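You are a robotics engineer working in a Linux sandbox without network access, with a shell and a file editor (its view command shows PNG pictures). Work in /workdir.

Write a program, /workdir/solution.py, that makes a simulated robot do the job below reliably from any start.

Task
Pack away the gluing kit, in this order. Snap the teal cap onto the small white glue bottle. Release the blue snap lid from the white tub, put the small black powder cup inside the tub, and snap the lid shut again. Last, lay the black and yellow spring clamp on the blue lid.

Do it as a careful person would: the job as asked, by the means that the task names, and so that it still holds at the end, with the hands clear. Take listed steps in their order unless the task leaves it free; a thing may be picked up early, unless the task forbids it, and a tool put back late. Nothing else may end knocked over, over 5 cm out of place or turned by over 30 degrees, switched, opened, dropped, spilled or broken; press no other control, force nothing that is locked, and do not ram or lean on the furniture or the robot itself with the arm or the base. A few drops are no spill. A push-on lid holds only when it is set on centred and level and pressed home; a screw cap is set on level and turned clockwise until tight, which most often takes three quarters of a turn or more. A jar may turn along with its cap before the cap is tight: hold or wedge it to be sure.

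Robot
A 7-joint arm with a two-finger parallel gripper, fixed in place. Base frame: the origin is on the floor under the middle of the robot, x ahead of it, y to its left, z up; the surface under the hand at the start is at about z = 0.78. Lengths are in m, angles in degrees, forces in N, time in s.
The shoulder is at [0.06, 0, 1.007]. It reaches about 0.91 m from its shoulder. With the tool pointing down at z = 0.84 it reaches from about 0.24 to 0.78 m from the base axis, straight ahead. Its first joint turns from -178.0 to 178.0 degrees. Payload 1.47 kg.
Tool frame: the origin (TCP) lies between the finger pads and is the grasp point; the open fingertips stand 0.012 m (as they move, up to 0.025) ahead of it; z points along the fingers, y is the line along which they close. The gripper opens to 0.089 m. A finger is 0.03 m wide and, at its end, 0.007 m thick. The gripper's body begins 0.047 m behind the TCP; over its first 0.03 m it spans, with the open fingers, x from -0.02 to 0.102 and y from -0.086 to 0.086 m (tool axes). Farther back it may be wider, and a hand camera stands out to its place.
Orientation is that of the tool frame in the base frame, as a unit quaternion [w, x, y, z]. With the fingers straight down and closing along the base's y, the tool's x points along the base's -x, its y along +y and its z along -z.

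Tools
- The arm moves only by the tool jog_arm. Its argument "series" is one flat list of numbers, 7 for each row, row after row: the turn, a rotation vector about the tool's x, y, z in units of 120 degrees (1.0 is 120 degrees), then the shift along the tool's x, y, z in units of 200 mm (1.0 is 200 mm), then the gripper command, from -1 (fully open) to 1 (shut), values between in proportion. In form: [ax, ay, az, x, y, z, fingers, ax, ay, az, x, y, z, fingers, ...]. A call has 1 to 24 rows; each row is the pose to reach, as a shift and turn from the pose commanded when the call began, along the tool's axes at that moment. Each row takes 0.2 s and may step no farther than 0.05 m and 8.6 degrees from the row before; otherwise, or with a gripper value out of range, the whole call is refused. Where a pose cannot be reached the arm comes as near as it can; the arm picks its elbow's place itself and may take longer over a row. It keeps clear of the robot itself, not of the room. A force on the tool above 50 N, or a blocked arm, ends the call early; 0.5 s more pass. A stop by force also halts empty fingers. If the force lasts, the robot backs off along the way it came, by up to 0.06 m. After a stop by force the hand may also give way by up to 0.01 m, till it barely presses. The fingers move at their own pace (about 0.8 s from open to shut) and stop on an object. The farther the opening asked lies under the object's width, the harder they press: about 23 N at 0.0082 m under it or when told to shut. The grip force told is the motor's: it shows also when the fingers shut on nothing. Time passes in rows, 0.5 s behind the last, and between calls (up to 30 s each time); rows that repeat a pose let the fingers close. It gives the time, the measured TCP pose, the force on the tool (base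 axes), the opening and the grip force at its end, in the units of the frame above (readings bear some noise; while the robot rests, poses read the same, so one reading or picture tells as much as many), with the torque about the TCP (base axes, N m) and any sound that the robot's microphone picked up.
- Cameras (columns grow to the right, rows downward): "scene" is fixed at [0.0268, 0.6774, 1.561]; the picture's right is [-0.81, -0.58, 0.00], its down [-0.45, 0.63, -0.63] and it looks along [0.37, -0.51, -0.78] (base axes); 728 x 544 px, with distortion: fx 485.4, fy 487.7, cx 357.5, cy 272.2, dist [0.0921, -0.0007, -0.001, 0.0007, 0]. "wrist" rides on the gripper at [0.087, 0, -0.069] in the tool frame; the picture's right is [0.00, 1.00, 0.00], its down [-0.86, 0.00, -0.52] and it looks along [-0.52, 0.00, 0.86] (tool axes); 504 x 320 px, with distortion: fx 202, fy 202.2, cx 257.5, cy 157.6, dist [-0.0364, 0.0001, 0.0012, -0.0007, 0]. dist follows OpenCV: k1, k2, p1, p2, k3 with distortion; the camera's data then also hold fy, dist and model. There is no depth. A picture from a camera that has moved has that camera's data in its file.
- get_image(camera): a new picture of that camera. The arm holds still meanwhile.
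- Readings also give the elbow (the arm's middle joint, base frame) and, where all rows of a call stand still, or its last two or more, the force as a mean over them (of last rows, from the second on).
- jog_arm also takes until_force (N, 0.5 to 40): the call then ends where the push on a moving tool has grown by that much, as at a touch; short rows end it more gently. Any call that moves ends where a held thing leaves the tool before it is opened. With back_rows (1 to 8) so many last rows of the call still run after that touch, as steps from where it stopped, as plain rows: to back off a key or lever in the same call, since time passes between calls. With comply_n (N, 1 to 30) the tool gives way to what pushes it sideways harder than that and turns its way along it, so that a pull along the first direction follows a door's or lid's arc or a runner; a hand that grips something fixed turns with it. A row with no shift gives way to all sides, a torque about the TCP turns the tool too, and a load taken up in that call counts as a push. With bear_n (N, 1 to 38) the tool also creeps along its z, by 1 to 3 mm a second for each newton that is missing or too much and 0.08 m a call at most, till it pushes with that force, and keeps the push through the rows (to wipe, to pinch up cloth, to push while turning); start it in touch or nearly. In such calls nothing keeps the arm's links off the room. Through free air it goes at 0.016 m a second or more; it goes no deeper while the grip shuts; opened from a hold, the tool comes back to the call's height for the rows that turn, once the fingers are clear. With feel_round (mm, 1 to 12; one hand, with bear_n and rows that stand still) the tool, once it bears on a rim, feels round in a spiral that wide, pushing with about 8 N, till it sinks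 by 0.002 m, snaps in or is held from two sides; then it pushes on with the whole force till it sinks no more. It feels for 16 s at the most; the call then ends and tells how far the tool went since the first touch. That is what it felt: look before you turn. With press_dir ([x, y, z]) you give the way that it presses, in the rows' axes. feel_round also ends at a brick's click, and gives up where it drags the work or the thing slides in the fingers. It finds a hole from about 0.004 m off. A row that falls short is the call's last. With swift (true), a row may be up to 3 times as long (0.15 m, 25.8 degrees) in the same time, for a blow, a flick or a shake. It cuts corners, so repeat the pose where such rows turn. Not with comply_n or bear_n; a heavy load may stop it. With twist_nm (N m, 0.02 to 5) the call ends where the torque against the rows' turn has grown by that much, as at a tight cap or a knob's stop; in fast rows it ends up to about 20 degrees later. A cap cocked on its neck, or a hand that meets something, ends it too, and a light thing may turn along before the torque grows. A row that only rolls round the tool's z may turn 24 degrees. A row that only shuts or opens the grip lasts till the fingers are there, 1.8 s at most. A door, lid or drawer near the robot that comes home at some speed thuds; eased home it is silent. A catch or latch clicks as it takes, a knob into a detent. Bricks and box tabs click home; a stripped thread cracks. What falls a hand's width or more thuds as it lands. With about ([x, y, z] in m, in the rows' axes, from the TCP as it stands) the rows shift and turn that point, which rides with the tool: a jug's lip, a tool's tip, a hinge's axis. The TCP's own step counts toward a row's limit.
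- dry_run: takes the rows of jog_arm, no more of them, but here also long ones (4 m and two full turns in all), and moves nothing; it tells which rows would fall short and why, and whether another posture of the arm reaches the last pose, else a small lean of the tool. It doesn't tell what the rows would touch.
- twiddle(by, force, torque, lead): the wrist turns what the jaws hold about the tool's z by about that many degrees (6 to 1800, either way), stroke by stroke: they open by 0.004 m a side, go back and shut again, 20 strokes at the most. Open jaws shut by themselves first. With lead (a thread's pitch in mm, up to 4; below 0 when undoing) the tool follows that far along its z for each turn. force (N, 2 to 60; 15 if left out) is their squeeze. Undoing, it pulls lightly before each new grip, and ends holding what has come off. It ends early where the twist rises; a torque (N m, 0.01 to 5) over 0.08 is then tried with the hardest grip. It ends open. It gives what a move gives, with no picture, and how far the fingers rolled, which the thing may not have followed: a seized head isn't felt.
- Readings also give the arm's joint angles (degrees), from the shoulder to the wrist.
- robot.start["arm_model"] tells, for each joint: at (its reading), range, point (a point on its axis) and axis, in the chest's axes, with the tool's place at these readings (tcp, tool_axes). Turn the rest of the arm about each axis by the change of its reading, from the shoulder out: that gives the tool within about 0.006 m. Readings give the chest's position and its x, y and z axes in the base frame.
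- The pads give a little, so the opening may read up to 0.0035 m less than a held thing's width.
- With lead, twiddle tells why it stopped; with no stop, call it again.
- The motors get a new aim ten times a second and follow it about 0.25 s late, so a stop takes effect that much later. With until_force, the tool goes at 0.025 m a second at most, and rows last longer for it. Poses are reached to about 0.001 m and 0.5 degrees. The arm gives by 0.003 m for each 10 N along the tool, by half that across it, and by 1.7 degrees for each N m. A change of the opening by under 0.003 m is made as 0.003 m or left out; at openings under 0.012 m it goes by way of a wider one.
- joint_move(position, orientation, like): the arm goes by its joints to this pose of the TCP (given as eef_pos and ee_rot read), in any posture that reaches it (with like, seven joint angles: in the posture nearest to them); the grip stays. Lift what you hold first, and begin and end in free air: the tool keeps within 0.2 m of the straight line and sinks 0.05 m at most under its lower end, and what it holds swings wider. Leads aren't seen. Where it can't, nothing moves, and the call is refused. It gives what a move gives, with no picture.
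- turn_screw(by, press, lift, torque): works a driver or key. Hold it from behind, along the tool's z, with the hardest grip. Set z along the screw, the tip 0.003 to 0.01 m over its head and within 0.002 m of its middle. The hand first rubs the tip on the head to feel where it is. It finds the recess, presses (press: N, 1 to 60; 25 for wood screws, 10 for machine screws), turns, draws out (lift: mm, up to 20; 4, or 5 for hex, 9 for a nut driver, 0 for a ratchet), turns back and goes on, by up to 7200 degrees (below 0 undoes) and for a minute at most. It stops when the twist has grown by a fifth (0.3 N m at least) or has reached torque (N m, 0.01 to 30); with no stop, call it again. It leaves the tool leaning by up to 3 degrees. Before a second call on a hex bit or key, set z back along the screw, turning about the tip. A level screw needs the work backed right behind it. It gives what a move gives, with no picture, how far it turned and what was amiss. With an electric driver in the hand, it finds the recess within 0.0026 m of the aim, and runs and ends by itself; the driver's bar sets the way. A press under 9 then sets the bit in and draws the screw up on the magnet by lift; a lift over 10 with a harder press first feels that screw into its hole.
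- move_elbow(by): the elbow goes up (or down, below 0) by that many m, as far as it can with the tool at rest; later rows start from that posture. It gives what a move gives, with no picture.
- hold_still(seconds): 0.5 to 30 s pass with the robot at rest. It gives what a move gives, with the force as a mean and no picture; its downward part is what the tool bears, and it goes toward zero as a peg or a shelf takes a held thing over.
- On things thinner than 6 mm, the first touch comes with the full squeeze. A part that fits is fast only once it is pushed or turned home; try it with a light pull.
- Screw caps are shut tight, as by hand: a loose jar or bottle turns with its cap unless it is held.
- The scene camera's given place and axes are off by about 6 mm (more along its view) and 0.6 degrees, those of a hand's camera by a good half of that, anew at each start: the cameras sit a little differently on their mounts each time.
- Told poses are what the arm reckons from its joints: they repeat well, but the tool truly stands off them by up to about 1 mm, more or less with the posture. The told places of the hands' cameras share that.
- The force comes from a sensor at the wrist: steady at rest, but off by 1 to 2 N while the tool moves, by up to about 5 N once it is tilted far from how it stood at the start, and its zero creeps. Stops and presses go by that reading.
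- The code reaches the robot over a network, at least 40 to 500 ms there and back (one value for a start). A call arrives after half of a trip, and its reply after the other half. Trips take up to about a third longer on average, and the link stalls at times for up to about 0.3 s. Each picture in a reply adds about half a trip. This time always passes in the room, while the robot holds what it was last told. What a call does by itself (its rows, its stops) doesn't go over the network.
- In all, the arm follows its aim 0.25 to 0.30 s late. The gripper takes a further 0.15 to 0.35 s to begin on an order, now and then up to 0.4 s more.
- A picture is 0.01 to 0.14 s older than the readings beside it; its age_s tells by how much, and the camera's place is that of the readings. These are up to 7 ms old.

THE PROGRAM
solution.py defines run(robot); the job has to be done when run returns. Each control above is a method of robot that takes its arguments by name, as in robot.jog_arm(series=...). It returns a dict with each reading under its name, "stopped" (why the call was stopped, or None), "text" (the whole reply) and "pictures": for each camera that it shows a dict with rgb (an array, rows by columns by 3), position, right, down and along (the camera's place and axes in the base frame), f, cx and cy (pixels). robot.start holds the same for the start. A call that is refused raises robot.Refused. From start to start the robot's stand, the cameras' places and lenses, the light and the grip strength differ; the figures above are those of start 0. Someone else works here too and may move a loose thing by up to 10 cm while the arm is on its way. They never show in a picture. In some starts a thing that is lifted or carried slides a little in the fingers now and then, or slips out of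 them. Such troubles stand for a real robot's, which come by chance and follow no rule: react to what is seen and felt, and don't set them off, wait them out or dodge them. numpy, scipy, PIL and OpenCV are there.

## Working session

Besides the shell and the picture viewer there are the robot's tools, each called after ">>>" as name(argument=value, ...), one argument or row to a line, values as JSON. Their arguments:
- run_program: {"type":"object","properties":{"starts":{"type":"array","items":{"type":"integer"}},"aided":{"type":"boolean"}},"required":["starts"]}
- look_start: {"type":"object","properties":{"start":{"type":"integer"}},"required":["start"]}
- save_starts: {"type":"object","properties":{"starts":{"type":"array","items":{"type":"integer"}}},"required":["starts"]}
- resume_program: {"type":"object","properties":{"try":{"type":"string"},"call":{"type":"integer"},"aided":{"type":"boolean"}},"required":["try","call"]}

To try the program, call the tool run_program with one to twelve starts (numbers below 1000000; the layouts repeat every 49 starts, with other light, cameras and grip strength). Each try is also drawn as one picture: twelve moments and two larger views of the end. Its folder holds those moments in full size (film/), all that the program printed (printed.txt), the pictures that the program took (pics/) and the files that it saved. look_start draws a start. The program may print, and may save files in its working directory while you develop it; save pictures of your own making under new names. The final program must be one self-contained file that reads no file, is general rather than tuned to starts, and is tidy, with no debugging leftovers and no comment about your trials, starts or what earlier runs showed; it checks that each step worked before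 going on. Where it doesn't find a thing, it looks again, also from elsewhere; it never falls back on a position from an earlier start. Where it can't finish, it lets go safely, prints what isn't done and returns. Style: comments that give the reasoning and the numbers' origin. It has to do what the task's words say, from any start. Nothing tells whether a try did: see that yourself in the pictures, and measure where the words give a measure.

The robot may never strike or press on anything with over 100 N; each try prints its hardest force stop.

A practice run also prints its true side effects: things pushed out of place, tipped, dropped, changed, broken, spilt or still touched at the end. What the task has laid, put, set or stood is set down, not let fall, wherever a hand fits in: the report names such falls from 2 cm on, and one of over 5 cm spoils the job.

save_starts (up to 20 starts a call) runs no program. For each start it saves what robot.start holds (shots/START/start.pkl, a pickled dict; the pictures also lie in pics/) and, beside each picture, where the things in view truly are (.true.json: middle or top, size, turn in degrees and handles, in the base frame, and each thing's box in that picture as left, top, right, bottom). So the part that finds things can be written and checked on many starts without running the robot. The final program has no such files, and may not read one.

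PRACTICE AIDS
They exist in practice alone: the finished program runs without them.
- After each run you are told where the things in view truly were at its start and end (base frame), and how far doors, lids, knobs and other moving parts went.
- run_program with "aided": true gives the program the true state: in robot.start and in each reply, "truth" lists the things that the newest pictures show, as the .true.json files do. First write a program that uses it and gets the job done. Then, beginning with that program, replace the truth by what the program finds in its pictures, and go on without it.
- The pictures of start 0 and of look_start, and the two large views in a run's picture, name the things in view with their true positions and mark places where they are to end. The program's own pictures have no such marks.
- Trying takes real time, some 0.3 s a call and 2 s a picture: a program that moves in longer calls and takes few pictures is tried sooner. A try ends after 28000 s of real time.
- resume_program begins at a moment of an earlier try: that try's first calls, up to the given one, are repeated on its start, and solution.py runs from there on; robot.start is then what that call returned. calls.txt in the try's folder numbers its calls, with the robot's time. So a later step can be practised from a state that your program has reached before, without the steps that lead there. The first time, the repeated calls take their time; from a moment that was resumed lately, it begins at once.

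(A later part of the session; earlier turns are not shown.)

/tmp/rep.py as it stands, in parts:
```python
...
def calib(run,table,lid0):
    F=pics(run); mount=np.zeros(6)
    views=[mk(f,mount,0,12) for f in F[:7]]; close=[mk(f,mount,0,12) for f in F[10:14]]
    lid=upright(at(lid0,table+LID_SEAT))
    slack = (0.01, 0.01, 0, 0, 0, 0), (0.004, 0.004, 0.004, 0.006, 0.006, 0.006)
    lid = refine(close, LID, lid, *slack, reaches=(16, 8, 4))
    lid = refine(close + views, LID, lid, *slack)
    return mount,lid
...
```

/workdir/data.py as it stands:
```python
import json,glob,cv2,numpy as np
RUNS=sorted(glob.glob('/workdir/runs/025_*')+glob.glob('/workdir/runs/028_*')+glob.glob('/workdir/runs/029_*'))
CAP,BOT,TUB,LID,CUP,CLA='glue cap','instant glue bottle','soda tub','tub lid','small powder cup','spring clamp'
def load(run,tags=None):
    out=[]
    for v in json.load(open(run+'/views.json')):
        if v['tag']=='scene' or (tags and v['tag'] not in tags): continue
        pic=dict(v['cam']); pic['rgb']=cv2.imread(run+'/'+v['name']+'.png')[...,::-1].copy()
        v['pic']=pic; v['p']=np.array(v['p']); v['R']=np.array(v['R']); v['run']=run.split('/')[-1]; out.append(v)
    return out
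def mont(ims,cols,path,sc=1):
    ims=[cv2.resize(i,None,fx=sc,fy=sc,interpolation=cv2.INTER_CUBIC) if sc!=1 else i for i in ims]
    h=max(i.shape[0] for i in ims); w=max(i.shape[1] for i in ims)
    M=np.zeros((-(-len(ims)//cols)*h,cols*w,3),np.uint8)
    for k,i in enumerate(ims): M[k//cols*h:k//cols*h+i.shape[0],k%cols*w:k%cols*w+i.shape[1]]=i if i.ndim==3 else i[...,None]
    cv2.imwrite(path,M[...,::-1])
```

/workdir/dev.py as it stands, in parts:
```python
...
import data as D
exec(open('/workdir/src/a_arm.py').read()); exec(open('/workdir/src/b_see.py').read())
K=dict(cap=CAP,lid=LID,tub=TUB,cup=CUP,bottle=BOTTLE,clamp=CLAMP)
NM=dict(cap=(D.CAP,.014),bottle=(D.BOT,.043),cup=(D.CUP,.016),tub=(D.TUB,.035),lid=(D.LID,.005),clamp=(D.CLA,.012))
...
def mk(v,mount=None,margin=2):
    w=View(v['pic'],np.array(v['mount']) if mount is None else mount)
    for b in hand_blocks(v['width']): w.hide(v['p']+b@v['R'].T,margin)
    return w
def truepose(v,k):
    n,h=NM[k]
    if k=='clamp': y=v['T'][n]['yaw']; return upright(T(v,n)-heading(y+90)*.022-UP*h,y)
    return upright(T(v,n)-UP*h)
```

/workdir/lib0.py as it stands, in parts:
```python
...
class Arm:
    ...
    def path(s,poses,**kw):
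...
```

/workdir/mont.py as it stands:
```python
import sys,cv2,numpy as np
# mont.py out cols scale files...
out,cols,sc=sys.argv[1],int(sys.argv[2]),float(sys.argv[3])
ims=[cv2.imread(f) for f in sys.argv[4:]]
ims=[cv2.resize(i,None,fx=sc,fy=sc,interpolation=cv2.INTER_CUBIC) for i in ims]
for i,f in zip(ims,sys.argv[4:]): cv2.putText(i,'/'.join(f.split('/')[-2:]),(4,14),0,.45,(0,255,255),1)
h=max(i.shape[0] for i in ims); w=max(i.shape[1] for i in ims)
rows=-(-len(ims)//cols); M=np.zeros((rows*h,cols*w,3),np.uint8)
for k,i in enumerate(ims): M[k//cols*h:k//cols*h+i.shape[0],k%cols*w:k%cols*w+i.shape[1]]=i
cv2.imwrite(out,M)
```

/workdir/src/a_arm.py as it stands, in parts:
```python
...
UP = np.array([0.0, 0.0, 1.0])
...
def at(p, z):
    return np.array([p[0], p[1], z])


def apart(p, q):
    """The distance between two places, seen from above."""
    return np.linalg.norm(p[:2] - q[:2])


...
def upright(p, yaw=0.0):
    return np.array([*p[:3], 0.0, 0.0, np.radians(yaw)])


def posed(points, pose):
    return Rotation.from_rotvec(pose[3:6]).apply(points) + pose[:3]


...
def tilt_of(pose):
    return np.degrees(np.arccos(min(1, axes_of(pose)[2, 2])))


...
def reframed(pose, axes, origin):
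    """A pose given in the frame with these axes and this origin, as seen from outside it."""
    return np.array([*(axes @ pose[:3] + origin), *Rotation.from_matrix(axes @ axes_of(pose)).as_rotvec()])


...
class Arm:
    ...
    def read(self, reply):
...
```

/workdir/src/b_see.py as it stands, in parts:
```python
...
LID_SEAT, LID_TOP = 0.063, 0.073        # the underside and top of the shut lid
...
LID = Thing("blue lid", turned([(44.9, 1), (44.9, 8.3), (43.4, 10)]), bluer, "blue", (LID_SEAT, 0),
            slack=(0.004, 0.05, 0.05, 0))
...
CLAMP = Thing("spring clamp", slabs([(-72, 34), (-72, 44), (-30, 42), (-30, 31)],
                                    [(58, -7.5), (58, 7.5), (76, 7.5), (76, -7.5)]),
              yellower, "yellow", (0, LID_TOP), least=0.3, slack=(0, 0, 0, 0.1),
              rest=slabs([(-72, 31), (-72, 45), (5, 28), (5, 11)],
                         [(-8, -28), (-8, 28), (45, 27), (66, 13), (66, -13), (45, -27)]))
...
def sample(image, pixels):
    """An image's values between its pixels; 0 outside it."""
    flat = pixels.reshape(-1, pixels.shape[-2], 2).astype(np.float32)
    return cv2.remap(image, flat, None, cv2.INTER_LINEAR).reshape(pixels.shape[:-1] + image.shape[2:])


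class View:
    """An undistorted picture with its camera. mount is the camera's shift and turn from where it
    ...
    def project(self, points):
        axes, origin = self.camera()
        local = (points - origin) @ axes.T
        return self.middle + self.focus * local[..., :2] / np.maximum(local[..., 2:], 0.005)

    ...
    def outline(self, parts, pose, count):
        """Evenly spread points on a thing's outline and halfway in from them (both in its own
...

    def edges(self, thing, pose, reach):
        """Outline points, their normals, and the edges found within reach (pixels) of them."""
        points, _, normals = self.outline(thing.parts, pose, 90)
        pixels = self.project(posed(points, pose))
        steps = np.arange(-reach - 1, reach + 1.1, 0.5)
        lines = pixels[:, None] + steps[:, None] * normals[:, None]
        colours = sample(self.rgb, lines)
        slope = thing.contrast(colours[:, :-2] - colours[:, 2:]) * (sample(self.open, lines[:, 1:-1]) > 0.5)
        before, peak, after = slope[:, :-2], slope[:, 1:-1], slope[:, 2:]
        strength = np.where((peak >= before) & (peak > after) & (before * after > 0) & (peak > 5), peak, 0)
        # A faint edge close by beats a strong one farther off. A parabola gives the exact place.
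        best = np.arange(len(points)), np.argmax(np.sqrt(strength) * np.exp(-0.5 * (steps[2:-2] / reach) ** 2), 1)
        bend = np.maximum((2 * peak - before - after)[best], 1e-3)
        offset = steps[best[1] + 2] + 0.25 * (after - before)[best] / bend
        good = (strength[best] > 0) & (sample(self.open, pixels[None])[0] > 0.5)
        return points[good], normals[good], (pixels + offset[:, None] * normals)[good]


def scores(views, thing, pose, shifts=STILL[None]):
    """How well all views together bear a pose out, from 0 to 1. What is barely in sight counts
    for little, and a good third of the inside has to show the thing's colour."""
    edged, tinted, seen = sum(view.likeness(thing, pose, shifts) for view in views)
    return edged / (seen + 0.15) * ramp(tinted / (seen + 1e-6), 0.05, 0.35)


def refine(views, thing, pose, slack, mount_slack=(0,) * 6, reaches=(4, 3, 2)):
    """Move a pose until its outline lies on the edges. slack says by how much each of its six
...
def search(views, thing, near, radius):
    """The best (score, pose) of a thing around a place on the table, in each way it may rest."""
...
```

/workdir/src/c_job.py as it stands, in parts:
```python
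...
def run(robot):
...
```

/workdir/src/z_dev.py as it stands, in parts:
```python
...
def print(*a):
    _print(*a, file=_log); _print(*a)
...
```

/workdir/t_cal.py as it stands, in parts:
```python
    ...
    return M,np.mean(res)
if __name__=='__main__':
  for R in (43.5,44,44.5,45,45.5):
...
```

View /tmp/z.png

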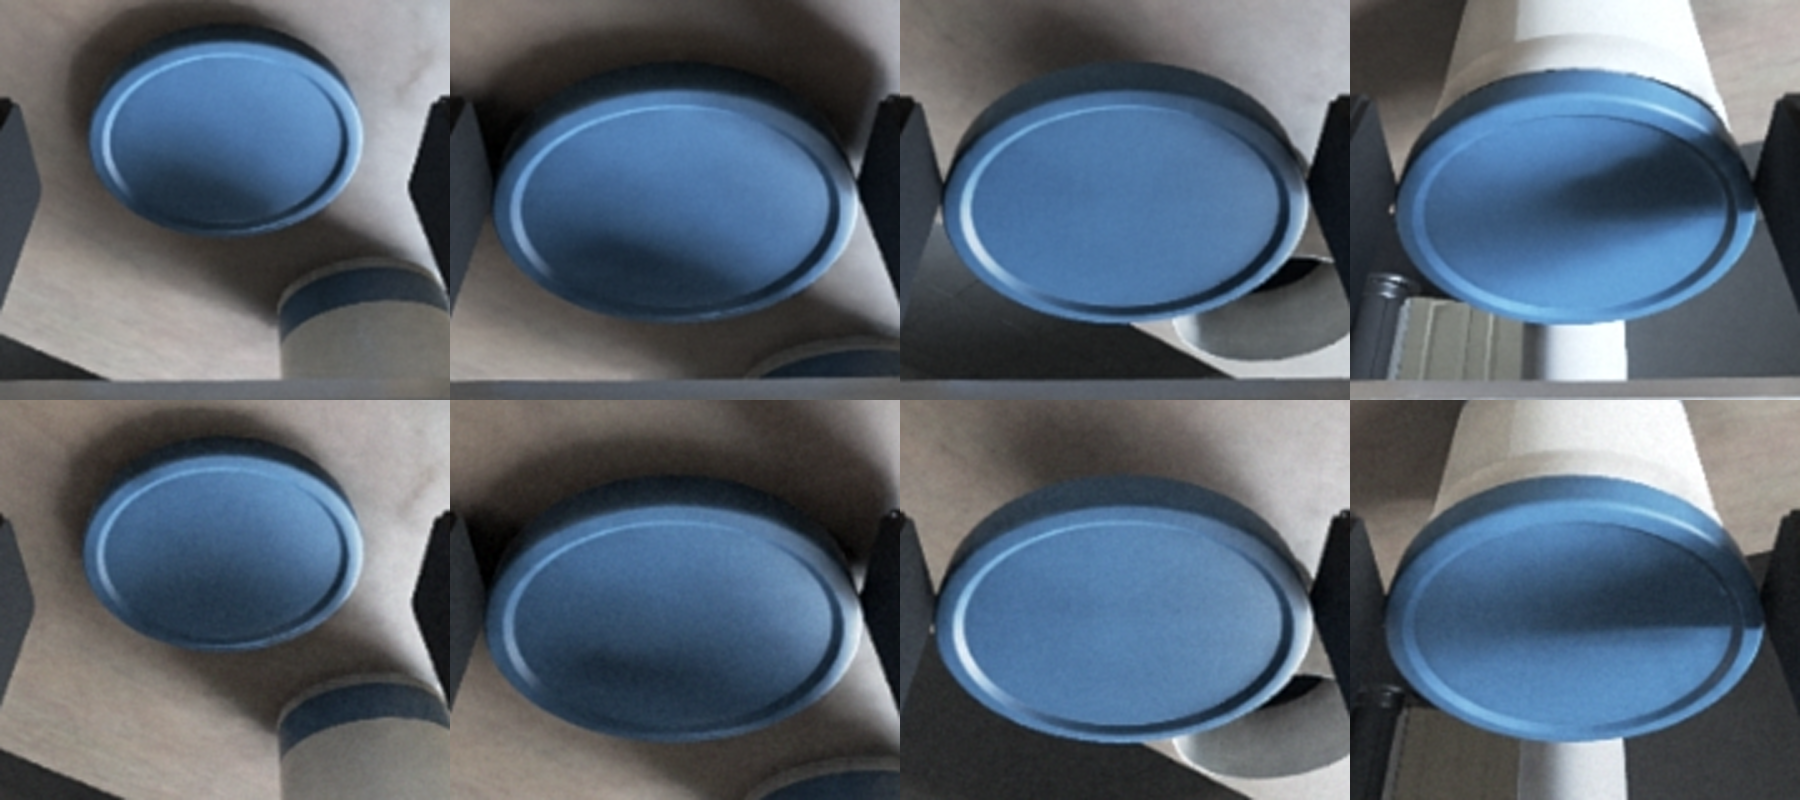

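```bash
cd /workdir && python - <<'E'
import glob,json,collections
c=collections.Counter()
for d in sorted(glob.glob('runs/*/views.json')):
    try: V=json.load(open(d))
    except: continue
    if V and V[-1].get('T') and 'mount' in V[-1] and len(V)>40: c[d[5:8]]+=1
print(c)
E
grep -n "contrast\|def bluer\|def yellower\|def darker\|def unlike" src/*.py; nproc
cat > /tmp/ev.py <<'E'
import sys,os,re; sys.path.insert(0,'/workdir'); os.chdir('/workdir')
from dev import *
from multiprocessing import Pool
cv2.setNumThreads(1)
_edges=View.edges
import inspect,textwrap
src=open('/workdir/src/b_see.py').read()
src=src[src.index('    def edges('):src.index('def scores(')].replace('thing.contrast(colours[:, :-2] - colours[:, 2:])','thing.contrast(colours[:, :-2], colours[:, 2:])')
exec(textwrap.dedent(src)); View.edges=edges
for t in K.values(): t.contrast=(lambda f:lambda a,b:f(a-b))(t.contrast)
lin=LID.contrast
def logc(c,g): 
    return lambda a,b: g*(np.log((a[...,2]+c)/(a[...,0]+c))-np.log((b[...,2]+c)/(b[...,0]+c)))
def norm(c,g):
    f=lambda a:(a[...,2]-a[...,0])/(a[...,2]+a[...,0]+c)
    return lambda a,b:g*(f(a)-f(b))
def scaled(c,g):
    return lambda a,b:g*((a-b)[...,2]-(a-b)[...,0])/((a+b).mean(-1)/2+c)
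C=dict(lin=lin,log10=logc(10,100),log30=logc(30,130),sc10=scaled(10,100))
def one(run):
    V=load(run); out=[]
    if len(V)<40 or not V[-1]['T']: return out
    for name,f in C.items():
        LID.contrast=f
        for i,v in enumerate(V):
            t=v['T'].get('tub lid')
            if not t or t['tilt']>1 or v['held'] or not any(v['mount']) or abs(v['pitch'])>3: continue
            tp=truepose(v,'lid'); d=apart(tp,v['p']); h=v['p'][2]-tp[2]
            if d>.09 or h>.2: continue
            kind=('grip' if h<.025 else 'hover' if h<.07 else 'look')+('_tub' if tp[2]>.82 else '_table')
            w=mk(v); g=tp+np.array([.001,-.001,0,0,0,0])
            p=refine([w],LID,g,LID.slack,reaches=(6,3,2)); q=refine([w],LID,g,(.004,.004,0,0,0,0),reaches=(8,4,2))
            out.append((name,kind,tilt_of(p),(p[2]-tp[2])*1e3,apart(p,tp)*1e3,apart(q,tp)*1e3,run[-16:],v['name']))
    return out
if __name__=='__main__':
    runs=[r for n in sys.argv[1:] for r in sorted(glob.glob(f'/workdir/runs/{n}_*'))]
    R=sum(Pool(4).map(one,runs),[])
    for kind in sorted({r[1] for r in R}):
        for name in C:
            A=np.array([r[2:6] for r in R if r[0]==name and r[1]==kind])
            print('%-12s %-6s n=%3d tilt med %.1f p90 %.1f max %.1f | z mean %.1f sd %.1f | xy med %.1f max %.1f | flat xy med %.1f p90 %.1f max %.1f'%(kind,name,len(A),np.median(A[:,0]),np.percentile(A[:,0],90),A[:,0].max(),A[:,1].mean(),A[:,1].std(),np.median(A[:,2]),A[:,2].max(),np.median(A[:,3]),np.percentile(A[:,3],90),A[:,3].max()))
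E
time python /tmp/ev.py 058 061 067
```

```text
Counter({'042': 12, '043': 12, '058': 12, '061': 12, '034': 4, '039': 4, '067': 2, '032': 1, '063': 1, '064': 1})
src/b_see.py:19:def bluer(change):
src/b_see.py:23:def yellower(change):
src/b_see.py:27:def darker(change):
src/b_see.py:31:def unlike(change):
src/b_see.py:41:    def __init__(self, name, parts, contrast, colour=None, levels=(0,), least=0.45, rest=(), slack=(0, 0, 0, 0)):
src/b_see.py:42:        self.name, self.parts, self.contrast, self.colour = name, parts, contrast, colour
src/b_see.py:196:        slope = thing.contrast(colours[:, :-2] - colours[:, 2:]) * (sample(self.open, lines[:, 1:-1]) > 0.5)
src/see.py:83:        slope = kind.contrast(colours[:, :-2] - colours[:, 2:])
src/see.py:144:def bluer(change):
src/see.py:147:def darker(change):
src/see.py:154:Kind = namedtuple("Kind", "name parts contrast")
2
grip_table   lin    n= 45 tilt med 0.5 p90 0.8 max 4.1 | z mean -0.4 sd 1.0 | xy med 1.4 max 5.3 | flat xy med 1.3 p90 2.0 max 6.6
grip_table   log10  n= 45 tilt med 1.0 p90 1.3 max 2.3 | z mean -0.2 sd 0.9 | xy med 1.6 max 2.4 | flat xy med 1.3 p90 1.8 max 2.1
grip_table   log30  n= 45 tilt med 0.9 p90 1.2 max 2.4 | z mean -0.3 sd 1.0 | xy med 1.5 max 2.7 | flat xy med 1.2 p90 1.8 max 2.1
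grip_table   sc10   n= 45 tilt med 0.7 p90 0.9 max 1.1 | z mean -0.2 sd 0.8 | xy med 1.4 max 2.5 | flat xy med 1.3 p90 1.7 max 2.0
grip_tub     lin    n= 27 tilt med 0.5 p90 0.6 max 0.7 | z mean 0.3 sd 0.7 | xy med 0.9 max 2.2 | flat xy med 0.7 p90 1.3 max 2.8
grip_tub     log10  n= 27 tilt med 0.8 p90 1.0 max 1.3 | z mean 0.2 sd 0.8 | xy med 1.1 max 2.1 | flat xy med 0.9 p90 1.6 max 2.6
grip_tub     log30  n= 27 tilt med 0.7 p90 1.0 max 1.2 | z mean 0.2 sd 0.8 | xy med 1.0 max 2.0 | flat xy med 0.8 p90 1.6 max 2.6
grip_tub     sc10   n= 27 tilt med 0.4 p90 0.6 max 0.7 | z mean 0.2 sd 0.7 | xy med 0.9 max 1.9 | flat xy med 0.9 p90 1.6 max 2.7
hover_table  lin    n= 99 tilt med 0.7 p90 5.1 max 6.0 | z mean -0.2 sd 0.7 | xy med 1.0 max 4.5 | flat xy med 0.9 p90 2.6 max 6.8
hover_table  log10  n= 99 tilt med 1.8 p90 3.2 max 3.9 | z mean 0.2 sd 1.7 | xy med 1.5 max 3.1 | flat xy med 1.0 p90 1.5 max 2.0
hover_table  log30  n= 99 tilt med 1.6 p90 3.2 max 4.8 | z mean 0.1 sd 1.7 | xy med 1.3 max 3.2 | flat xy med 1.0 p90 1.5 max 2.0
hover_table  sc10   n= 99 tilt med 1.0 p90 2.4 max 5.6 | z mean 0.3 sd 0.8 | xy med 1.1 max 2.7 | flat xy med 0.9 p90 1.5 max 4.7
hover_tub    lin    n= 51 tilt med 0.3 p90 0.5 max 1.0 | z mean 0.2 sd 0.5 | xy med 0.8 max 1.9 | flat xy med 0.7 p90 1.4 max 1.9
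hover_tub    log10  n= 51 tilt med 1.0 p90 1.9 max 2.5 | z mean 0.1 sd 0.7 | xy med 1.0 max 2.0 | flat xy med 0.7 p90 1.5 max 2.1
hover_tub    log30  n= 51 tilt med 0.9 p90 1.7 max 2.2 | z mean 0.2 sd 0.6 | xy med 0.9 max 2.0 | flat xy med 0.7 p90 1.5 max 2.1
hover_tub    sc10   n= 51 tilt med 0.6 p90 1.4 max 1.6 | z mean 0.4 sd 0.6 | xy med 0.9 max 2.0 | flat xy med 0.7 p90 1.6 max 2.1
look_table   lin    n=274 tilt med 0.9 p90 1.5 max 5.1 | z mean 0.1 sd 0.5 | xy med 0.7 max 1.9 | flat xy med 0.6 p90 1.3 max 1.9
look_table   log10  n=274 tilt med 3.3 p90 5.1 max 6.5 | z mean 3.2 sd 1.3 | xy med 1.2 max 3.4 | flat xy med 0.8 p90 1.6 max 2.3
look_table   log30  n=274 tilt med 2.8 p90 4.7 max 5.6 | z mean 2.8 sd 1.2 | xy med 1.1 max 3.1 | flat xy med 0.8 p90 1.5 max 2.2
look_table   sc10   n=274 tilt med 2.1 p90 3.3 max 4.5 | z mean 1.9 sd 0.8 | xy med 0.9 max 2.3 | flat xy med 0.7 p90 1.4 max 1.8
look_tub     lin    n=200 tilt med 0.8 p90 1.2 max 2.5 | z mean -0.3 sd 0.8 | xy med 0.9 max 2.0 | flat xy med 0.8 p90 1.4 max 1.9
look_tub     log10  n=200 tilt med 2.7 p90 3.6 max 4.9 | z mean -0.4 sd 1.0 | xy med 0.9 max 2.1 | flat xy med 0.7 p90 1.5 max 2.1
look_tub     log30  n=200 tilt med 2.6 p90 3.3 max 4.6 | z mean -0.3 sd 0.9 | xy med 0.9 max 2.1 | flat xy med 0.7 p90 1.4 max 2.1
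look_tub     sc10   n=200 tilt med 1.7 p90 2.3 max 5.5 | z mean -0.2 sd 0.8 | xy med 0.9 max 2.1 | flat xy med 0.7 p90 1.4 max 2.0
real	0m42.985s
user	1m20.221s
sys	0m3.656s
```

```bash
cd /workdir && cat > /tmp/edg.py <<'E'
MODE=dict(m='lin')
def edges(self, thing, pose, reach):
    points, _, normals = self.outline(thing.parts, pose, 90)
    pixels = self.project(posed(points, pose))
    steps = np.arange(-reach - 1, reach + 1.1, 0.5)
    lines = pixels[:, None] + steps[:, None] * normals[:, None]
    colours = sample(self.rgb, lines)
    slope = thing.contrast(colours[:, :-2] - colours[:, 2:]) * (sample(self.open, lines[:, 1:-1]) > 0.5)
    before, peak, after = slope[:, :-2], slope[:, 1:-1], slope[:, 2:]
    m=MODE['m']
    strength = np.where((peak >= before) & (peak > after) & (before * after > 0) & (peak > (3 if '3' in m else 5)), peak, 0)
    if 'A' in m: strength=strength/(colours[:,2:-2].mean(2)+10)
    if 'S' in m: strength=strength/(colours[:,2:-2].mean(2)+10)**2
    if 'C' in m and thing.colour: strength=strength*(1-.95*sample(self.colour[thing.colour],lines[:,2:-2]+2*normals[:,None]))
    if 'D' in m and thing.colour: strength=strength*(sample(self.colour[thing.colour],lines[:,2:-2]+2*normals[:,None])<.7)
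    best = np.arange(len(points)), np.argmax(np.sqrt(strength) * np.exp(-0.5 * (steps[2:-2] / reach) ** 2), 1)
    bend = np.maximum((2 * peak - before - after)[best], 1e-3)
    offset = steps[best[1] + 2] + 0.25 * (after - before)[best] / bend
    good = (strength[best] > 0) & (sample(self.open, pixels[None])[0] > 0.5)
    return points[good], normals[good], (pixels + offset[:, None] * normals)[good]
View.edges=edges
E
python - <<'E'
s=open('/tmp/ev.py').read()
a=s.index('_edges=View.edges'); b=s.index('def one(')
s=s[:a]+"exec(open('/tmp/edg.py').read())\nC={k:k for k in ('lin','A','S','C','D','D3','DS3')}\n"+s[b:].replace('LID.contrast=f',"MODE['m']=f").replace('Pool(4)','Pool(2)')
open('/tmp/ev2.py','w').write(s)
E
time python /tmp/ev2.py 042 043 058 061 067
```

```text
grip_table   lin    n= 78 tilt med 0.5 p90 0.8 max 4.1 | z mean -0.4 sd 0.8 | xy med 1.3 max 6.5 | flat xy med 1.2 p90 1.9 max 6.6
grip_table   A      n= 78 tilt med 0.5 p90 0.8 max 4.1 | z mean -0.3 sd 0.8 | xy med 1.3 max 6.5 | flat xy med 1.2 p90 1.9 max 3.6
grip_table   S      n= 78 tilt med 0.5 p90 0.8 max 4.1 | z mean -0.3 sd 0.8 | xy med 1.3 max 6.5 | flat xy med 1.2 p90 1.9 max 3.6
grip_table   C      n= 78 tilt med 0.5 p90 0.8 max 4.1 | z mean -0.3 sd 0.8 | xy med 1.3 max 6.5 | flat xy med 1.2 p90 1.9 max 3.6
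grip_table   D      n= 78 tilt med 0.5 p90 0.8 max 2.2 | z mean -0.3 sd 0.8 | xy med 1.3 max 3.4 | flat xy med 1.2 p90 1.9 max 3.5
grip_table   D3     n= 78 tilt med 0.5 p90 0.6 max 2.0 | z mean -0.3 sd 0.7 | xy med 1.3 max 2.3 | flat xy med 1.2 p90 1.8 max 2.2
grip_table   DS3    n= 78 tilt med 0.5 p90 0.6 max 2.1 | z mean -0.3 sd 0.7 | xy med 1.3 max 2.2 | flat xy med 1.2 p90 1.8 max 2.2
grip_tub     lin    n= 61 tilt med 0.4 p90 0.6 max 0.9 | z mean 0.3 sd 0.6 | xy med 1.0 max 2.2 | flat xy med 0.8 p90 1.4 max 2.8
grip_tub     A      n= 61 tilt med 0.4 p90 0.6 max 0.9 | z mean 0.3 sd 0.6 | xy med 0.9 max 2.2 | flat xy med 0.8 p90 1.4 max 2.8
grip_tub     S      n= 61 tilt med 0.4 p90 0.6 max 0.9 | z mean 0.3 sd 0.6 | xy med 1.0 max 2.2 | flat xy med 0.8 p90 1.4 max 2.9
grip_tub     C      n= 61 tilt med 0.4 p90 0.6 max 0.9 | z mean 0.3 sd 0.6 | xy med 1.0 max 2.2 | flat xy med 0.8 p90 1.4 max 2.8
grip_tub     D      n= 61 tilt med 0.4 p90 0.6 max 0.9 | z mean 0.3 sd 0.6 | xy med 0.9 max 2.2 | flat xy med 0.8 p90 1.4 max 2.8
grip_tub     D3     n= 61 tilt med 0.4 p90 0.5 max 0.9 | z mean 0.3 sd 0.6 | xy med 0.9 max 2.2 | flat xy med 0.8 p90 1.4 max 2.8
grip_tub     DS3    n= 61 tilt med 0.4 p90 0.5 max 0.9 | z mean 0.3 sd 0.6 | xy med 0.9 max 2.2 | flat xy med 0.8 p90 1.4 max 2.9
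hover_table  lin    n=133 tilt med 0.6 p90 4.7 max 6.0 | z mean -0.2 sd 0.7 | xy med 1.1 max 4.6 | flat xy med 1.0 p90 2.1 max 6.8
hover_table  A      n=133 tilt med 0.5 p90 0.9 max 5.8 | z mean -0.2 sd 0.6 | xy med 0.9 max 2.0 | flat xy med 1.0 p90 1.6 max 2.4
hover_table  S      n=133 tilt med 0.5 p90 0.9 max 5.9 | z mean -0.3 sd 0.5 | xy med 0.9 max 2.0 | flat xy med 1.0 p90 1.6 max 2.1
hover_table  C      n=133 tilt med 0.5 p90 0.9 max 5.9 | z mean -0.3 sd 0.6 | xy med 0.9 max 2.0 | flat xy med 1.0 p90 1.6 max 2.1
hover_table  D      n=133 tilt med 0.4 p90 0.8 max 1.9 | z mean -0.3 sd 0.5 | xy med 0.9 max 2.0 | flat xy med 1.0 p90 1.6 max 2.1
hover_table  D3     n=133 tilt med 0.4 p90 0.8 max 1.0 | z mean -0.3 sd 0.5 | xy med 0.9 max 2.0 | flat xy med 1.0 p90 1.6 max 2.1
hover_table  DS3    n=133 tilt med 0.5 p90 0.8 max 0.9 | z mean -0.3 sd 0.5 | xy med 0.9 max 2.0 | flat xy med 1.0 p90 1.6 max 2.1
hover_tub    lin    n=113 tilt med 0.3 p90 0.6 max 1.0 | z mean 0.3 sd 0.5 | xy med 0.7 max 1.9 | flat xy med 0.7 p90 1.3 max 1.9
hover_tub    A      n=113 tilt med 0.3 p90 0.6 max 1.0 | z mean 0.3 sd 0.5 | xy med 0.7 max 1.9 | flat xy med 0.7 p90 1.3 max 1.9
hover_tub    S      n=113 tilt med 0.3 p90 0.6 max 1.0 | z mean 0.3 sd 0.5 | xy med 0.7 max 1.9 | flat xy med 0.7 p90 1.3 max 1.9
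hover_tub    C      n=113 tilt med 0.3 p90 0.6 max 1.2 | z mean 0.3 sd 0.5 | xy med 0.7 max 1.9 | flat xy med 0.7 p90 1.3 max 1.9
hover_tub    D      n=113 tilt med 0.3 p90 0.6 max 1.0 | z mean 0.3 sd 0.5 | xy med 0.7 max 1.9 | flat xy med 0.7 p90 1.3 max 1.9
hover_tub    D3     n=113 tilt med 0.3 p90 0.6 max 1.0 | z mean 0.3 sd 0.5 | xy med 0.7 max 1.9 | flat xy med 0.7 p90 1.3 max 1.9
hover_tub    DS3    n=113 tilt med 0.3 p90 0.6 max 1.0 | z mean 0.3 sd 0.5 | xy med 0.8 max 1.9 | flat xy med 0.7 p90 1.3 max 1.9
look_table   lin    n=362 tilt med 0.9 p90 1.6 max 5.1 | z mean 0.1 sd 0.5 | xy med 0.7 max 1.9 | flat xy med 0.7 p90 1.3 max 1.9
look_table   A      n=362 tilt med 0.9 p90 1.6 max 5.1 | z mean 0.1 sd 0.5 | xy med 0.7 max 1.9 | flat xy med 0.7 p90 1.3 max 1.9
look_table   S      n=362 tilt med 0.9 p90 1.6 max 5.1 | z mean 0.1 sd 0.5 | xy med 0.7 max 1.9 | flat xy med 0.7 p90 1.3 max 1.9
look_table   C      n=362 tilt med 0.9 p90 1.6 max 5.1 | z mean 0.1 sd 0.5 | xy med 0.7 max 1.9 | flat xy med 0.7 p90 1.3 max 1.9
look_table   D      n=362 tilt med 0.9 p90 1.6 max 3.6 | z mean 0.1 sd 0.5 | xy med 0.7 max 1.9 | flat xy med 0.7 p90 1.3 max 1.9
look_table   D3     n=362 tilt med 0.9 p90 1.6 max 3.5 | z mean 0.1 sd 0.5 | xy med 0.7 max 1.9 | flat xy med 0.7 p90 1.3 max 1.9
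look_table   DS3    n=362 tilt med 0.9 p90 1.6 max 3.5 | z mean 0.1 sd 0.5 | xy med 0.7 max 1.9 | flat xy med 0.7 p90 1.3 max 1.9
look_tub     lin    n=420 tilt med 0.8 p90 1.5 max 3.1 | z mean -0.0 sd 0.7 | xy med 0.8 max 2.1 | flat xy med 0.7 p90 1.3 max 2.0
look_tub     A      n=420 tilt med 0.8 p90 1.5 max 3.2 | z mean -0.0 sd 0.7 | xy med 0.8 max 2.1 | flat xy med 0.7 p90 1.3 max 2.0
look_tub     S      n=420 tilt med 0.8 p90 1.5 max 3.0 | z mean -0.0 sd 0.7 | xy med 0.8 max 2.1 | flat xy med 0.7 p90 1.3 max 2.0
look_tub     C      n=420 tilt med 0.8 p90 1.5 max 3.1 | z mean -0.0 sd 0.7 | xy med 0.8 max 2.1 | flat xy med 0.7 p90 1.3 max 2.0
look_tub     D      n=420 tilt med 0.8 p90 1.5 max 3.1 | z mean -0.0 sd 0.7 | xy med 0.8 max 2.1 | flat xy med 0.7 p90 1.3 max 2.0
look_tub     D3     n=420 tilt med 0.8 p90 1.6 max 3.1 | z mean -0.0 sd 0.7 | xy med 0.8 max 2.1 | flat xy med 0.7 p90 1.3 max 2.0
look_tub     DS3    n=420 tilt med 0.8 p90 1.6 max 3.3 | z mean -0.0 sd 0.7 | xy med 0.8 max 2.1 | flat xy med 0.7 p90 1.3 max 2.0
real	1m59.997s
user	3m26.654s
sys	0m7.526s
```

```bash
cd /workdir && cat > /tmp/ev3.py <<'E'
import sys,os,re; sys.path.insert(0,'/workdir'); os.chdir('/workdir')
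from dev import *
from multiprocessing import Pool
cv2.setNumThreads(1)
exec(open('/tmp/edg.py').read())
C=('lin','D3')
def one(run):
    V=load(run); out=[]
    if len(V)<40 or not V[-1]['T']: return out
    W={}
    for name in C:
        MODE['m']=name
        # calibration
        k=next(i for i,v in enumerate(V) if any(v['mount']))
        mount=np.zeros(6); close=[mk(v,mount,12) for v in V[k-4:k]]; far=[mk(v,mount,12) for v in V[:7]]
        table=float(re.search(r'find_kit table (\S+)',open(run+'/log.txt').read())[1])
        lid=upright(at(truepose(V[k-1],'lid')+np.array([.003,-.003,0,0,0,0]),table+LID_SEAT))
        sl=(0.01, 0.01, 0, 0, 0, 0), (0.004, 0.004, 0.004, 0.006, 0.006, 0.006)
        lid=refine(close,LID,lid,*sl,reaches=(16,8,4)); lid=refine(close+far,LID,lid,*sl)
        out.append((name,'calib',np.linalg.norm(mount[:3]-V[k]['mount'][:3])*1e3,np.degrees(np.linalg.norm(mount[3:]-V[k]['mount'][3:]))))
        for i,v in enumerate(V):
            if v['held'] or not any(v['mount']) or abs(v['pitch'])>3: continue
            for kk in ('cap','bottle','tub','cup','clamp'):
                t=v['T'].get(NM[kk][0])
                if not t or t['tilt']>3: continue
                tp=truepose(v,kk); d=apart(tp,v['p']); h=v['p'][2]-tp[2]
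                if d>.07 or h>.2: continue
                if kk=='cup' and tp[2]>.784: continue
                if kk=='tub' and apart(truepose(v,'lid'),tp)<.03: continue
                if kk=='bottle' and truepose(v,'cap')[2]>.82: continue
                w=mk(v,mount.copy()); g=tp+np.array([.001,-.001,0,0,0,0])
                p=refine([w],K[kk],g,K[kk].slack,reaches=(6,3,2))
                out.append((name,kk+('_near' if h<.13 else '_look'),apart(p,tp)*1e3,scores([w],K[kk],p)[0]))
    return out
if __name__=='__main__':
    runs=[r for n in sys.argv[1:] for r in sorted(glob.glob(f'/workdir/runs/{n}_*'))]
    R=sum(Pool(2).map(one,runs),[])
    for kind in sorted({r[1] for r in R}):
        for name in C:
            A=np.array([r[2:4] for r in R if r[0]==name and r[1]==kind])
            print('%-12s %-4s n=%3d xy med %.2f p90 %.2f max %.1f | score med %.2f min %.2f max %.2f'%(kind,name,len(A),np.median(A[:,0]),np.percentile(A[:,0],90),A[:,0].max(),np.median(A[:,1]),A[:,1].min(),A[:,1].max()))
E
time python /tmp/ev3.py 042 043 058 061 067
cat > /tmp/rep2.py <<'E'
import sys; sys.path.insert(0,'/tmp')
s=open('/tmp/rep.py').read().replace("if __name__=='__main__':","exec(open('/tmp/edg.py').read()); MODE['m']='D3'\nif 1:")
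exec(s)
E
python /tmp/rep2.py
```

```text
bottle_look  lin  n= 58 xy med 0.81 p90 1.26 max 2.2 | score med 0.68 min 0.34 max 0.83
bottle_look  D3   n= 58 xy med 0.81 p90 1.31 max 2.2 | score med 0.68 min 0.35 max 0.83
calib        lin  n= 50 xy med 0.02 p90 0.08 max 0.5 | score med 0.01 min 0.00 max 0.17
calib        D3   n= 50 xy med 0.02 p90 0.08 max 0.5 | score med 0.01 min 0.00 max 0.17
cap_look     lin  n= 84 xy med 0.77 p90 1.46 max 2.0 | score med 0.66 min 0.41 max 0.74
cap_look     D3   n= 84 xy med 0.78 p90 1.44 max 2.0 | score med 0.66 min 0.43 max 0.74
cap_near     lin  n=106 xy med 0.70 p90 1.32 max 2.3 | score med 0.72 min 0.56 max 0.80
cap_near     D3   n=106 xy med 0.71 p90 1.31 max 2.3 | score med 0.72 min 0.57 max 0.80
clamp_look   lin  n= 56 xy med 0.71 p90 1.27 max 1.9 | score med 0.50 min 0.43 max 0.56
clamp_look   D3   n= 56 xy med 0.83 p90 1.40 max 2.6 | score med 0.50 min 0.39 max 0.55
clamp_near   lin  n= 79 xy med 1.41 p90 2.23 max 3.4 | score med 0.39 min 0.29 max 0.57
clamp_near   D3   n= 79 xy med 1.41 p90 2.29 max 3.1 | score med 0.41 min 0.30 max 0.59
cup_look     lin  n=101 xy med 0.81 p90 1.61 max 2.1 | score med 0.72 min 0.64 max 0.76
cup_look     D3   n=101 xy med 0.83 p90 1.60 max 2.3 | score med 0.72 min 0.64 max 0.76
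cup_near     lin  n= 50 xy med 0.85 p90 1.40 max 1.9 | score med 0.62 min 0.52 max 0.68
cup_near     D3   n= 50 xy med 0.86 p90 1.52 max 1.9 | score med 0.62 min 0.52 max 0.68
tub_look     lin  n=301 xy med 0.84 p90 1.57 max 2.7 | score med 0.79 min 0.43 max 0.85
tub_look     D3   n=301 xy med 0.84 p90 1.57 max 2.7 | score med 0.78 min 0.42 max 0.85
tub_near     lin  n= 22 xy med 1.21 p90 1.75 max 2.4 | score med 0.37 min 0.28 max 0.46
tub_near     D3   n= 22 xy med 1.11 p90 1.71 max 2.3 | score med 0.37 min 0.29 max 0.46
[-1.2  3.2 -1.2] [ 0.35 -0.09 -0.2 ] [0.43883191 0.15521204 0.8427     0.         0.         0.        ]
210 locate 0.84 ([0.3759, 0.2635], np.float64(0.4), np.float64(0.7), 86)
   hover ([0.3758, 0.2636], np.float64(-0.2), np.float64(0.2), 176)
   grip ([0.3756, 0.2635], np.float64(-0.2), np.float64(0.2), 176) depth 22.9
   held 227 0.74 -> 0.74 [-22.8   0.2  16.2] [-0.3  0.3] [-23.8   0.2  17.1] [ 0.2 -0. ]
   held 232 0.48 -> 0.76 [-22.8   0.2  16.2] [-0.3  0.3] [-25.6   0.2  17.2] [-0.7  0.8]
272 locate 0.82 ([0.3769, 0.2608], np.float64(0.0), np.float64(0.9), 145)
   hover ([0.3768, 0.2609], np.float64(-0.8), np.float64(0.7), -138)
   grip ([0.3766, 0.26], np.float64(-0.8), np.float64(0.7), -138) depth 23.0
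   held 289 0.73 -> 0.73 [-23.    0.2  15.2] [0.4 0.2] [-23.2   0.1  15.4] [ 0.4 -0.5]
   held 299 0.82 -> 0.83 [-23.    0.2  15.2] [0.4 0.2] [-23.4   0.4  15.5] [ 0.5 -1.1]
351 locate 0.84 ([0.3771, 0.2602], np.float64(-0.4), np.float64(1.1), 160)
   hover ([0.3769, 0.2603], np.float64(-1.0), np.float64(0.9), -134)
   grip ([0.3782, 0.2594], np.float64(-1.0), np.float64(0.9), -134) depth 23.3
   held 366 0.70 -> 0.70 [-23.4  -0.1  16.1] [0.7 0.8] [-24.5  -0.5  17.1] [1.3 0.3]
   held 375 0.81 -> 0.81 [-23.4  -0.1  16.1] [0.7 0.8] [-23.2   0.2  15.8] [0.7 0.2]
411 locate 0.86 ([0.3795, 0.2598], np.float64(-0.1), np.float64(1.2), 131)
   hover ([0.3794, 0.2598], np.float64(-0.8), np.float64(0.6), -134)
   grip ([0.3801, 0.2591], np.float64(-0.8), np.float64(0.6), -134) depth 23.8
   held 428 0.74 -> 0.73 [-23.7   0.   15.6] [0.3 0.5] [-24.8   0.2  16.7] [ 0.6 -0.7]
   held 437 0.76 -> 0.75 [-23.7   0.   15.6] [0.3 0.5] [-24.2  -0.1  16.3] [0.  0.7]
471 locate 0.87 ([0.3814, 0.2588], np.float64(-0.1), np.float64(0.9), 136)
   hover ([0.3813, 0.2589], np.float64(-0.9), np.float64(0.7), -125)
   grip ([0.3811, 0.2576], np.float64(-0.9), np.float64(0.7), -125) depth 23.0
   held 485 0.73 -> 0.74 [-23.1  -0.   16.1] [0.9 0.4] [-23.6   0.1  16.6] [ 0.6 -0.6]
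   held 494 0.35 -> 0.72 [-23.1  -0.   16.1] [0.9 0.4] [-26.7   0.1  16.9] [-0.2  0.7]
real	0m37.290s
user	1m3.732s
sys	0m3.994s
```

```bash
cd /workdir && python - <<'E'
s=open('src/b_see.py').read()
old="""        strength = np.where((peak >= before) & (peak > after) & (before * after > 0) & (peak > 5), peak, 0)
"""
new="""        strength = np.where((peak >= before) & (peak > after) & (before * after > 0) & (peak > 3), peak, 0)
        if thing.colour:        # with its colour on the outer side too, it is only where a shaded flank begins
            strength *= sample(self.colour[thing.colour], lines[:, 2:-2] + 2 * normals[:, None]) < 0.7
"""
assert old in s; open('src/b_see.py','w').write(s.replace(old,new))
E
cat > /tmp/rep3.py <<'E'
import sys; sys.path.insert(0,'/tmp')
from rep import *
exec(open('/tmp/edg.py').read()); MODE['m']='D3'
run='066_start500021'; table=.7803
mount,lid=calib(run,table,np.array([.438,.156]))
P=lambda n:f'/workdir/runs/{run}/pics/{n:03d}_wrist.png'
vs=[mk(P(418),mount,.075),mk(P(420),mount,.075)]
s,p=search(vs,CLAMP,np.array([.285,.425,table]),.13); p=refine(vs+[mk(P(424),mount,.075)],CLAMP,p,CLAMP.slack,reaches=(6,3,2)); print(s,p)
v=mk(P(430),mount,.0575); yaw=np.degrees(p[5]); print(v.p)
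seat=reframed(p+[0,0,v.p[2]-table-.026,0,0,0],v.R.T,-v.R.T@v.p); print(np.round(seat,4))
for n in (430,435):
    v=mk(P(n),mount,.0575); q=reframed(seat,v.R,v.p); hd=-v.R[:,0]; res=[]
    for a in np.arange(-.03,.031,.004):
        for z in (0,-.004,-.008):
            f=refine([v],CLAMP,q+[*(hd*a+UP*z),0,0,0],(0.003, 0.003, 0.002, 0.04, 0.04, 0)); res.append((scores([v],CLAMP,f)[0],a,z,reframed(f,v.R.T,-v.R.T@v.p)))
    res.sort(key=lambda r:-r[0]); print(n,'as is %.2f'%scores([v],CLAMP,q)[0],[(round(r[0],2),round(r[1],3),r[2],np.round(r[3][:3]*1e3,1).tolist()) for r in res[:3]])
vs=[mk(P(456),mount,.075),mk(P(458),mount,.075)]; print(search(vs,CLAMP,np.array([.43,.155,table]),.13))
E
python /tmp/rep3.py; python mont.py /tmp/z.png 4 0.9 runs/066_start500021/pics/{430,435,456,504}_wrist.png $(ls runs/065_start95/pics/*_wrist.png | tail -32 | head -12)
```

```text
0.5375568727122282 [ 0.26932323  0.40902184  0.7803      0.          0.         -0.78833585]
[0.28434251 0.39385253 0.90573074]
[ 2.1500e-02 -1.0000e-04  2.5900e-02 -1.1100e-02 -3.1356e+00  1.1000e-03]
430 as is 0.05 [(np.float64(0.42), np.float64(-0.006), -0.004, [27.3, -0.9, 31.2]), (np.float64(0.31), np.float64(-0.01), -0.004, [31.5, -1.0, 30.6]), (np.float64(0.3), np.float64(-0.002), -0.004, [19.1, -0.8, 31.1])]
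435 as is 0.11 [(np.float64(0.31), np.float64(-0.006), -0.008, [25.5, 1.5, 32.0]), (np.float64(0.29), np.float64(-0.002), -0.008, [24.1, 1.2, 33.1]), (np.float64(0.27), np.float64(-0.01), -0.008, [31.4, 0.6, 33.5])]
(np.float64(0.4709768437126492), array([ 0.44146767,  0.1593106 ,  0.8533    ,  0.        ,  0.        ,
       -2.54423962]))
```

View /tmp/z.png

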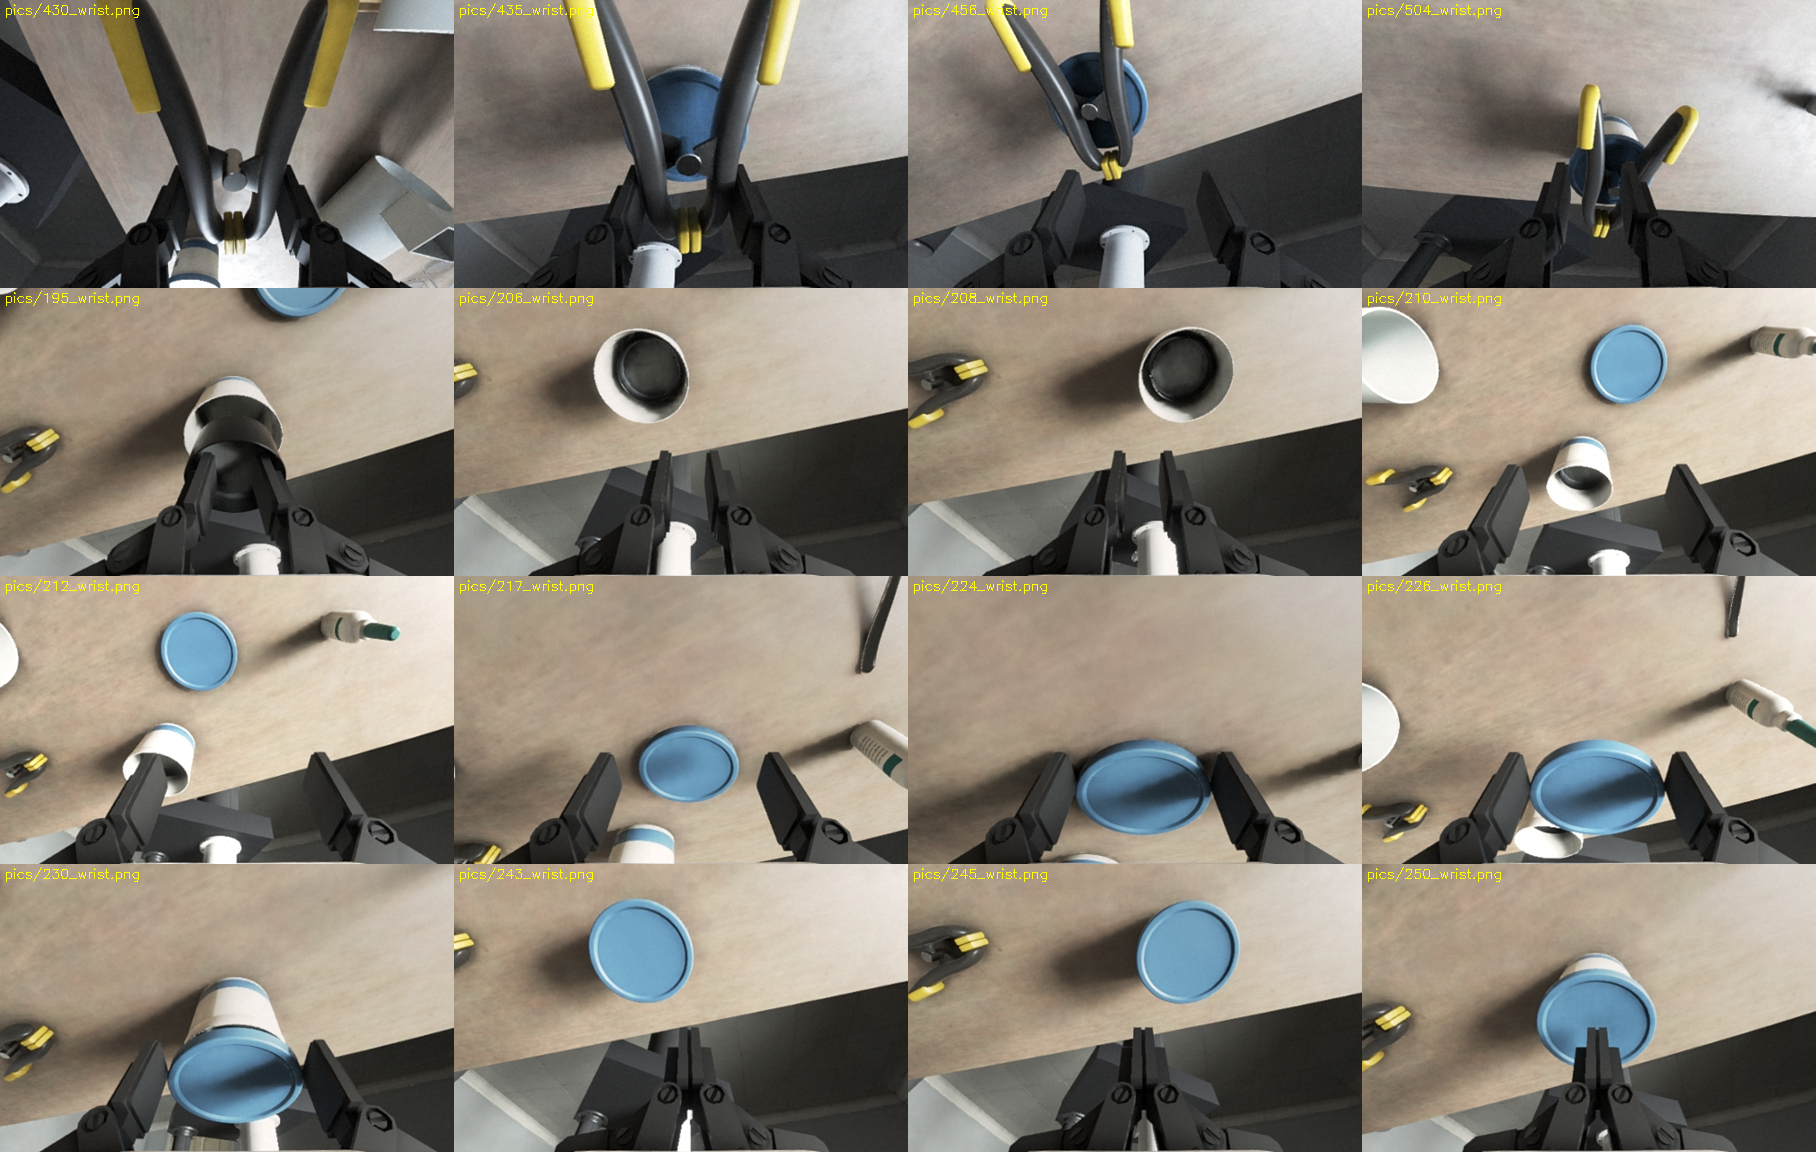

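```bash
cd /workdir && python mont.py /tmp/z.png 5 0.6 $(ls runs/065_start95/pics/*_wrist.png | tail -20)
```

```text
(no output)
```

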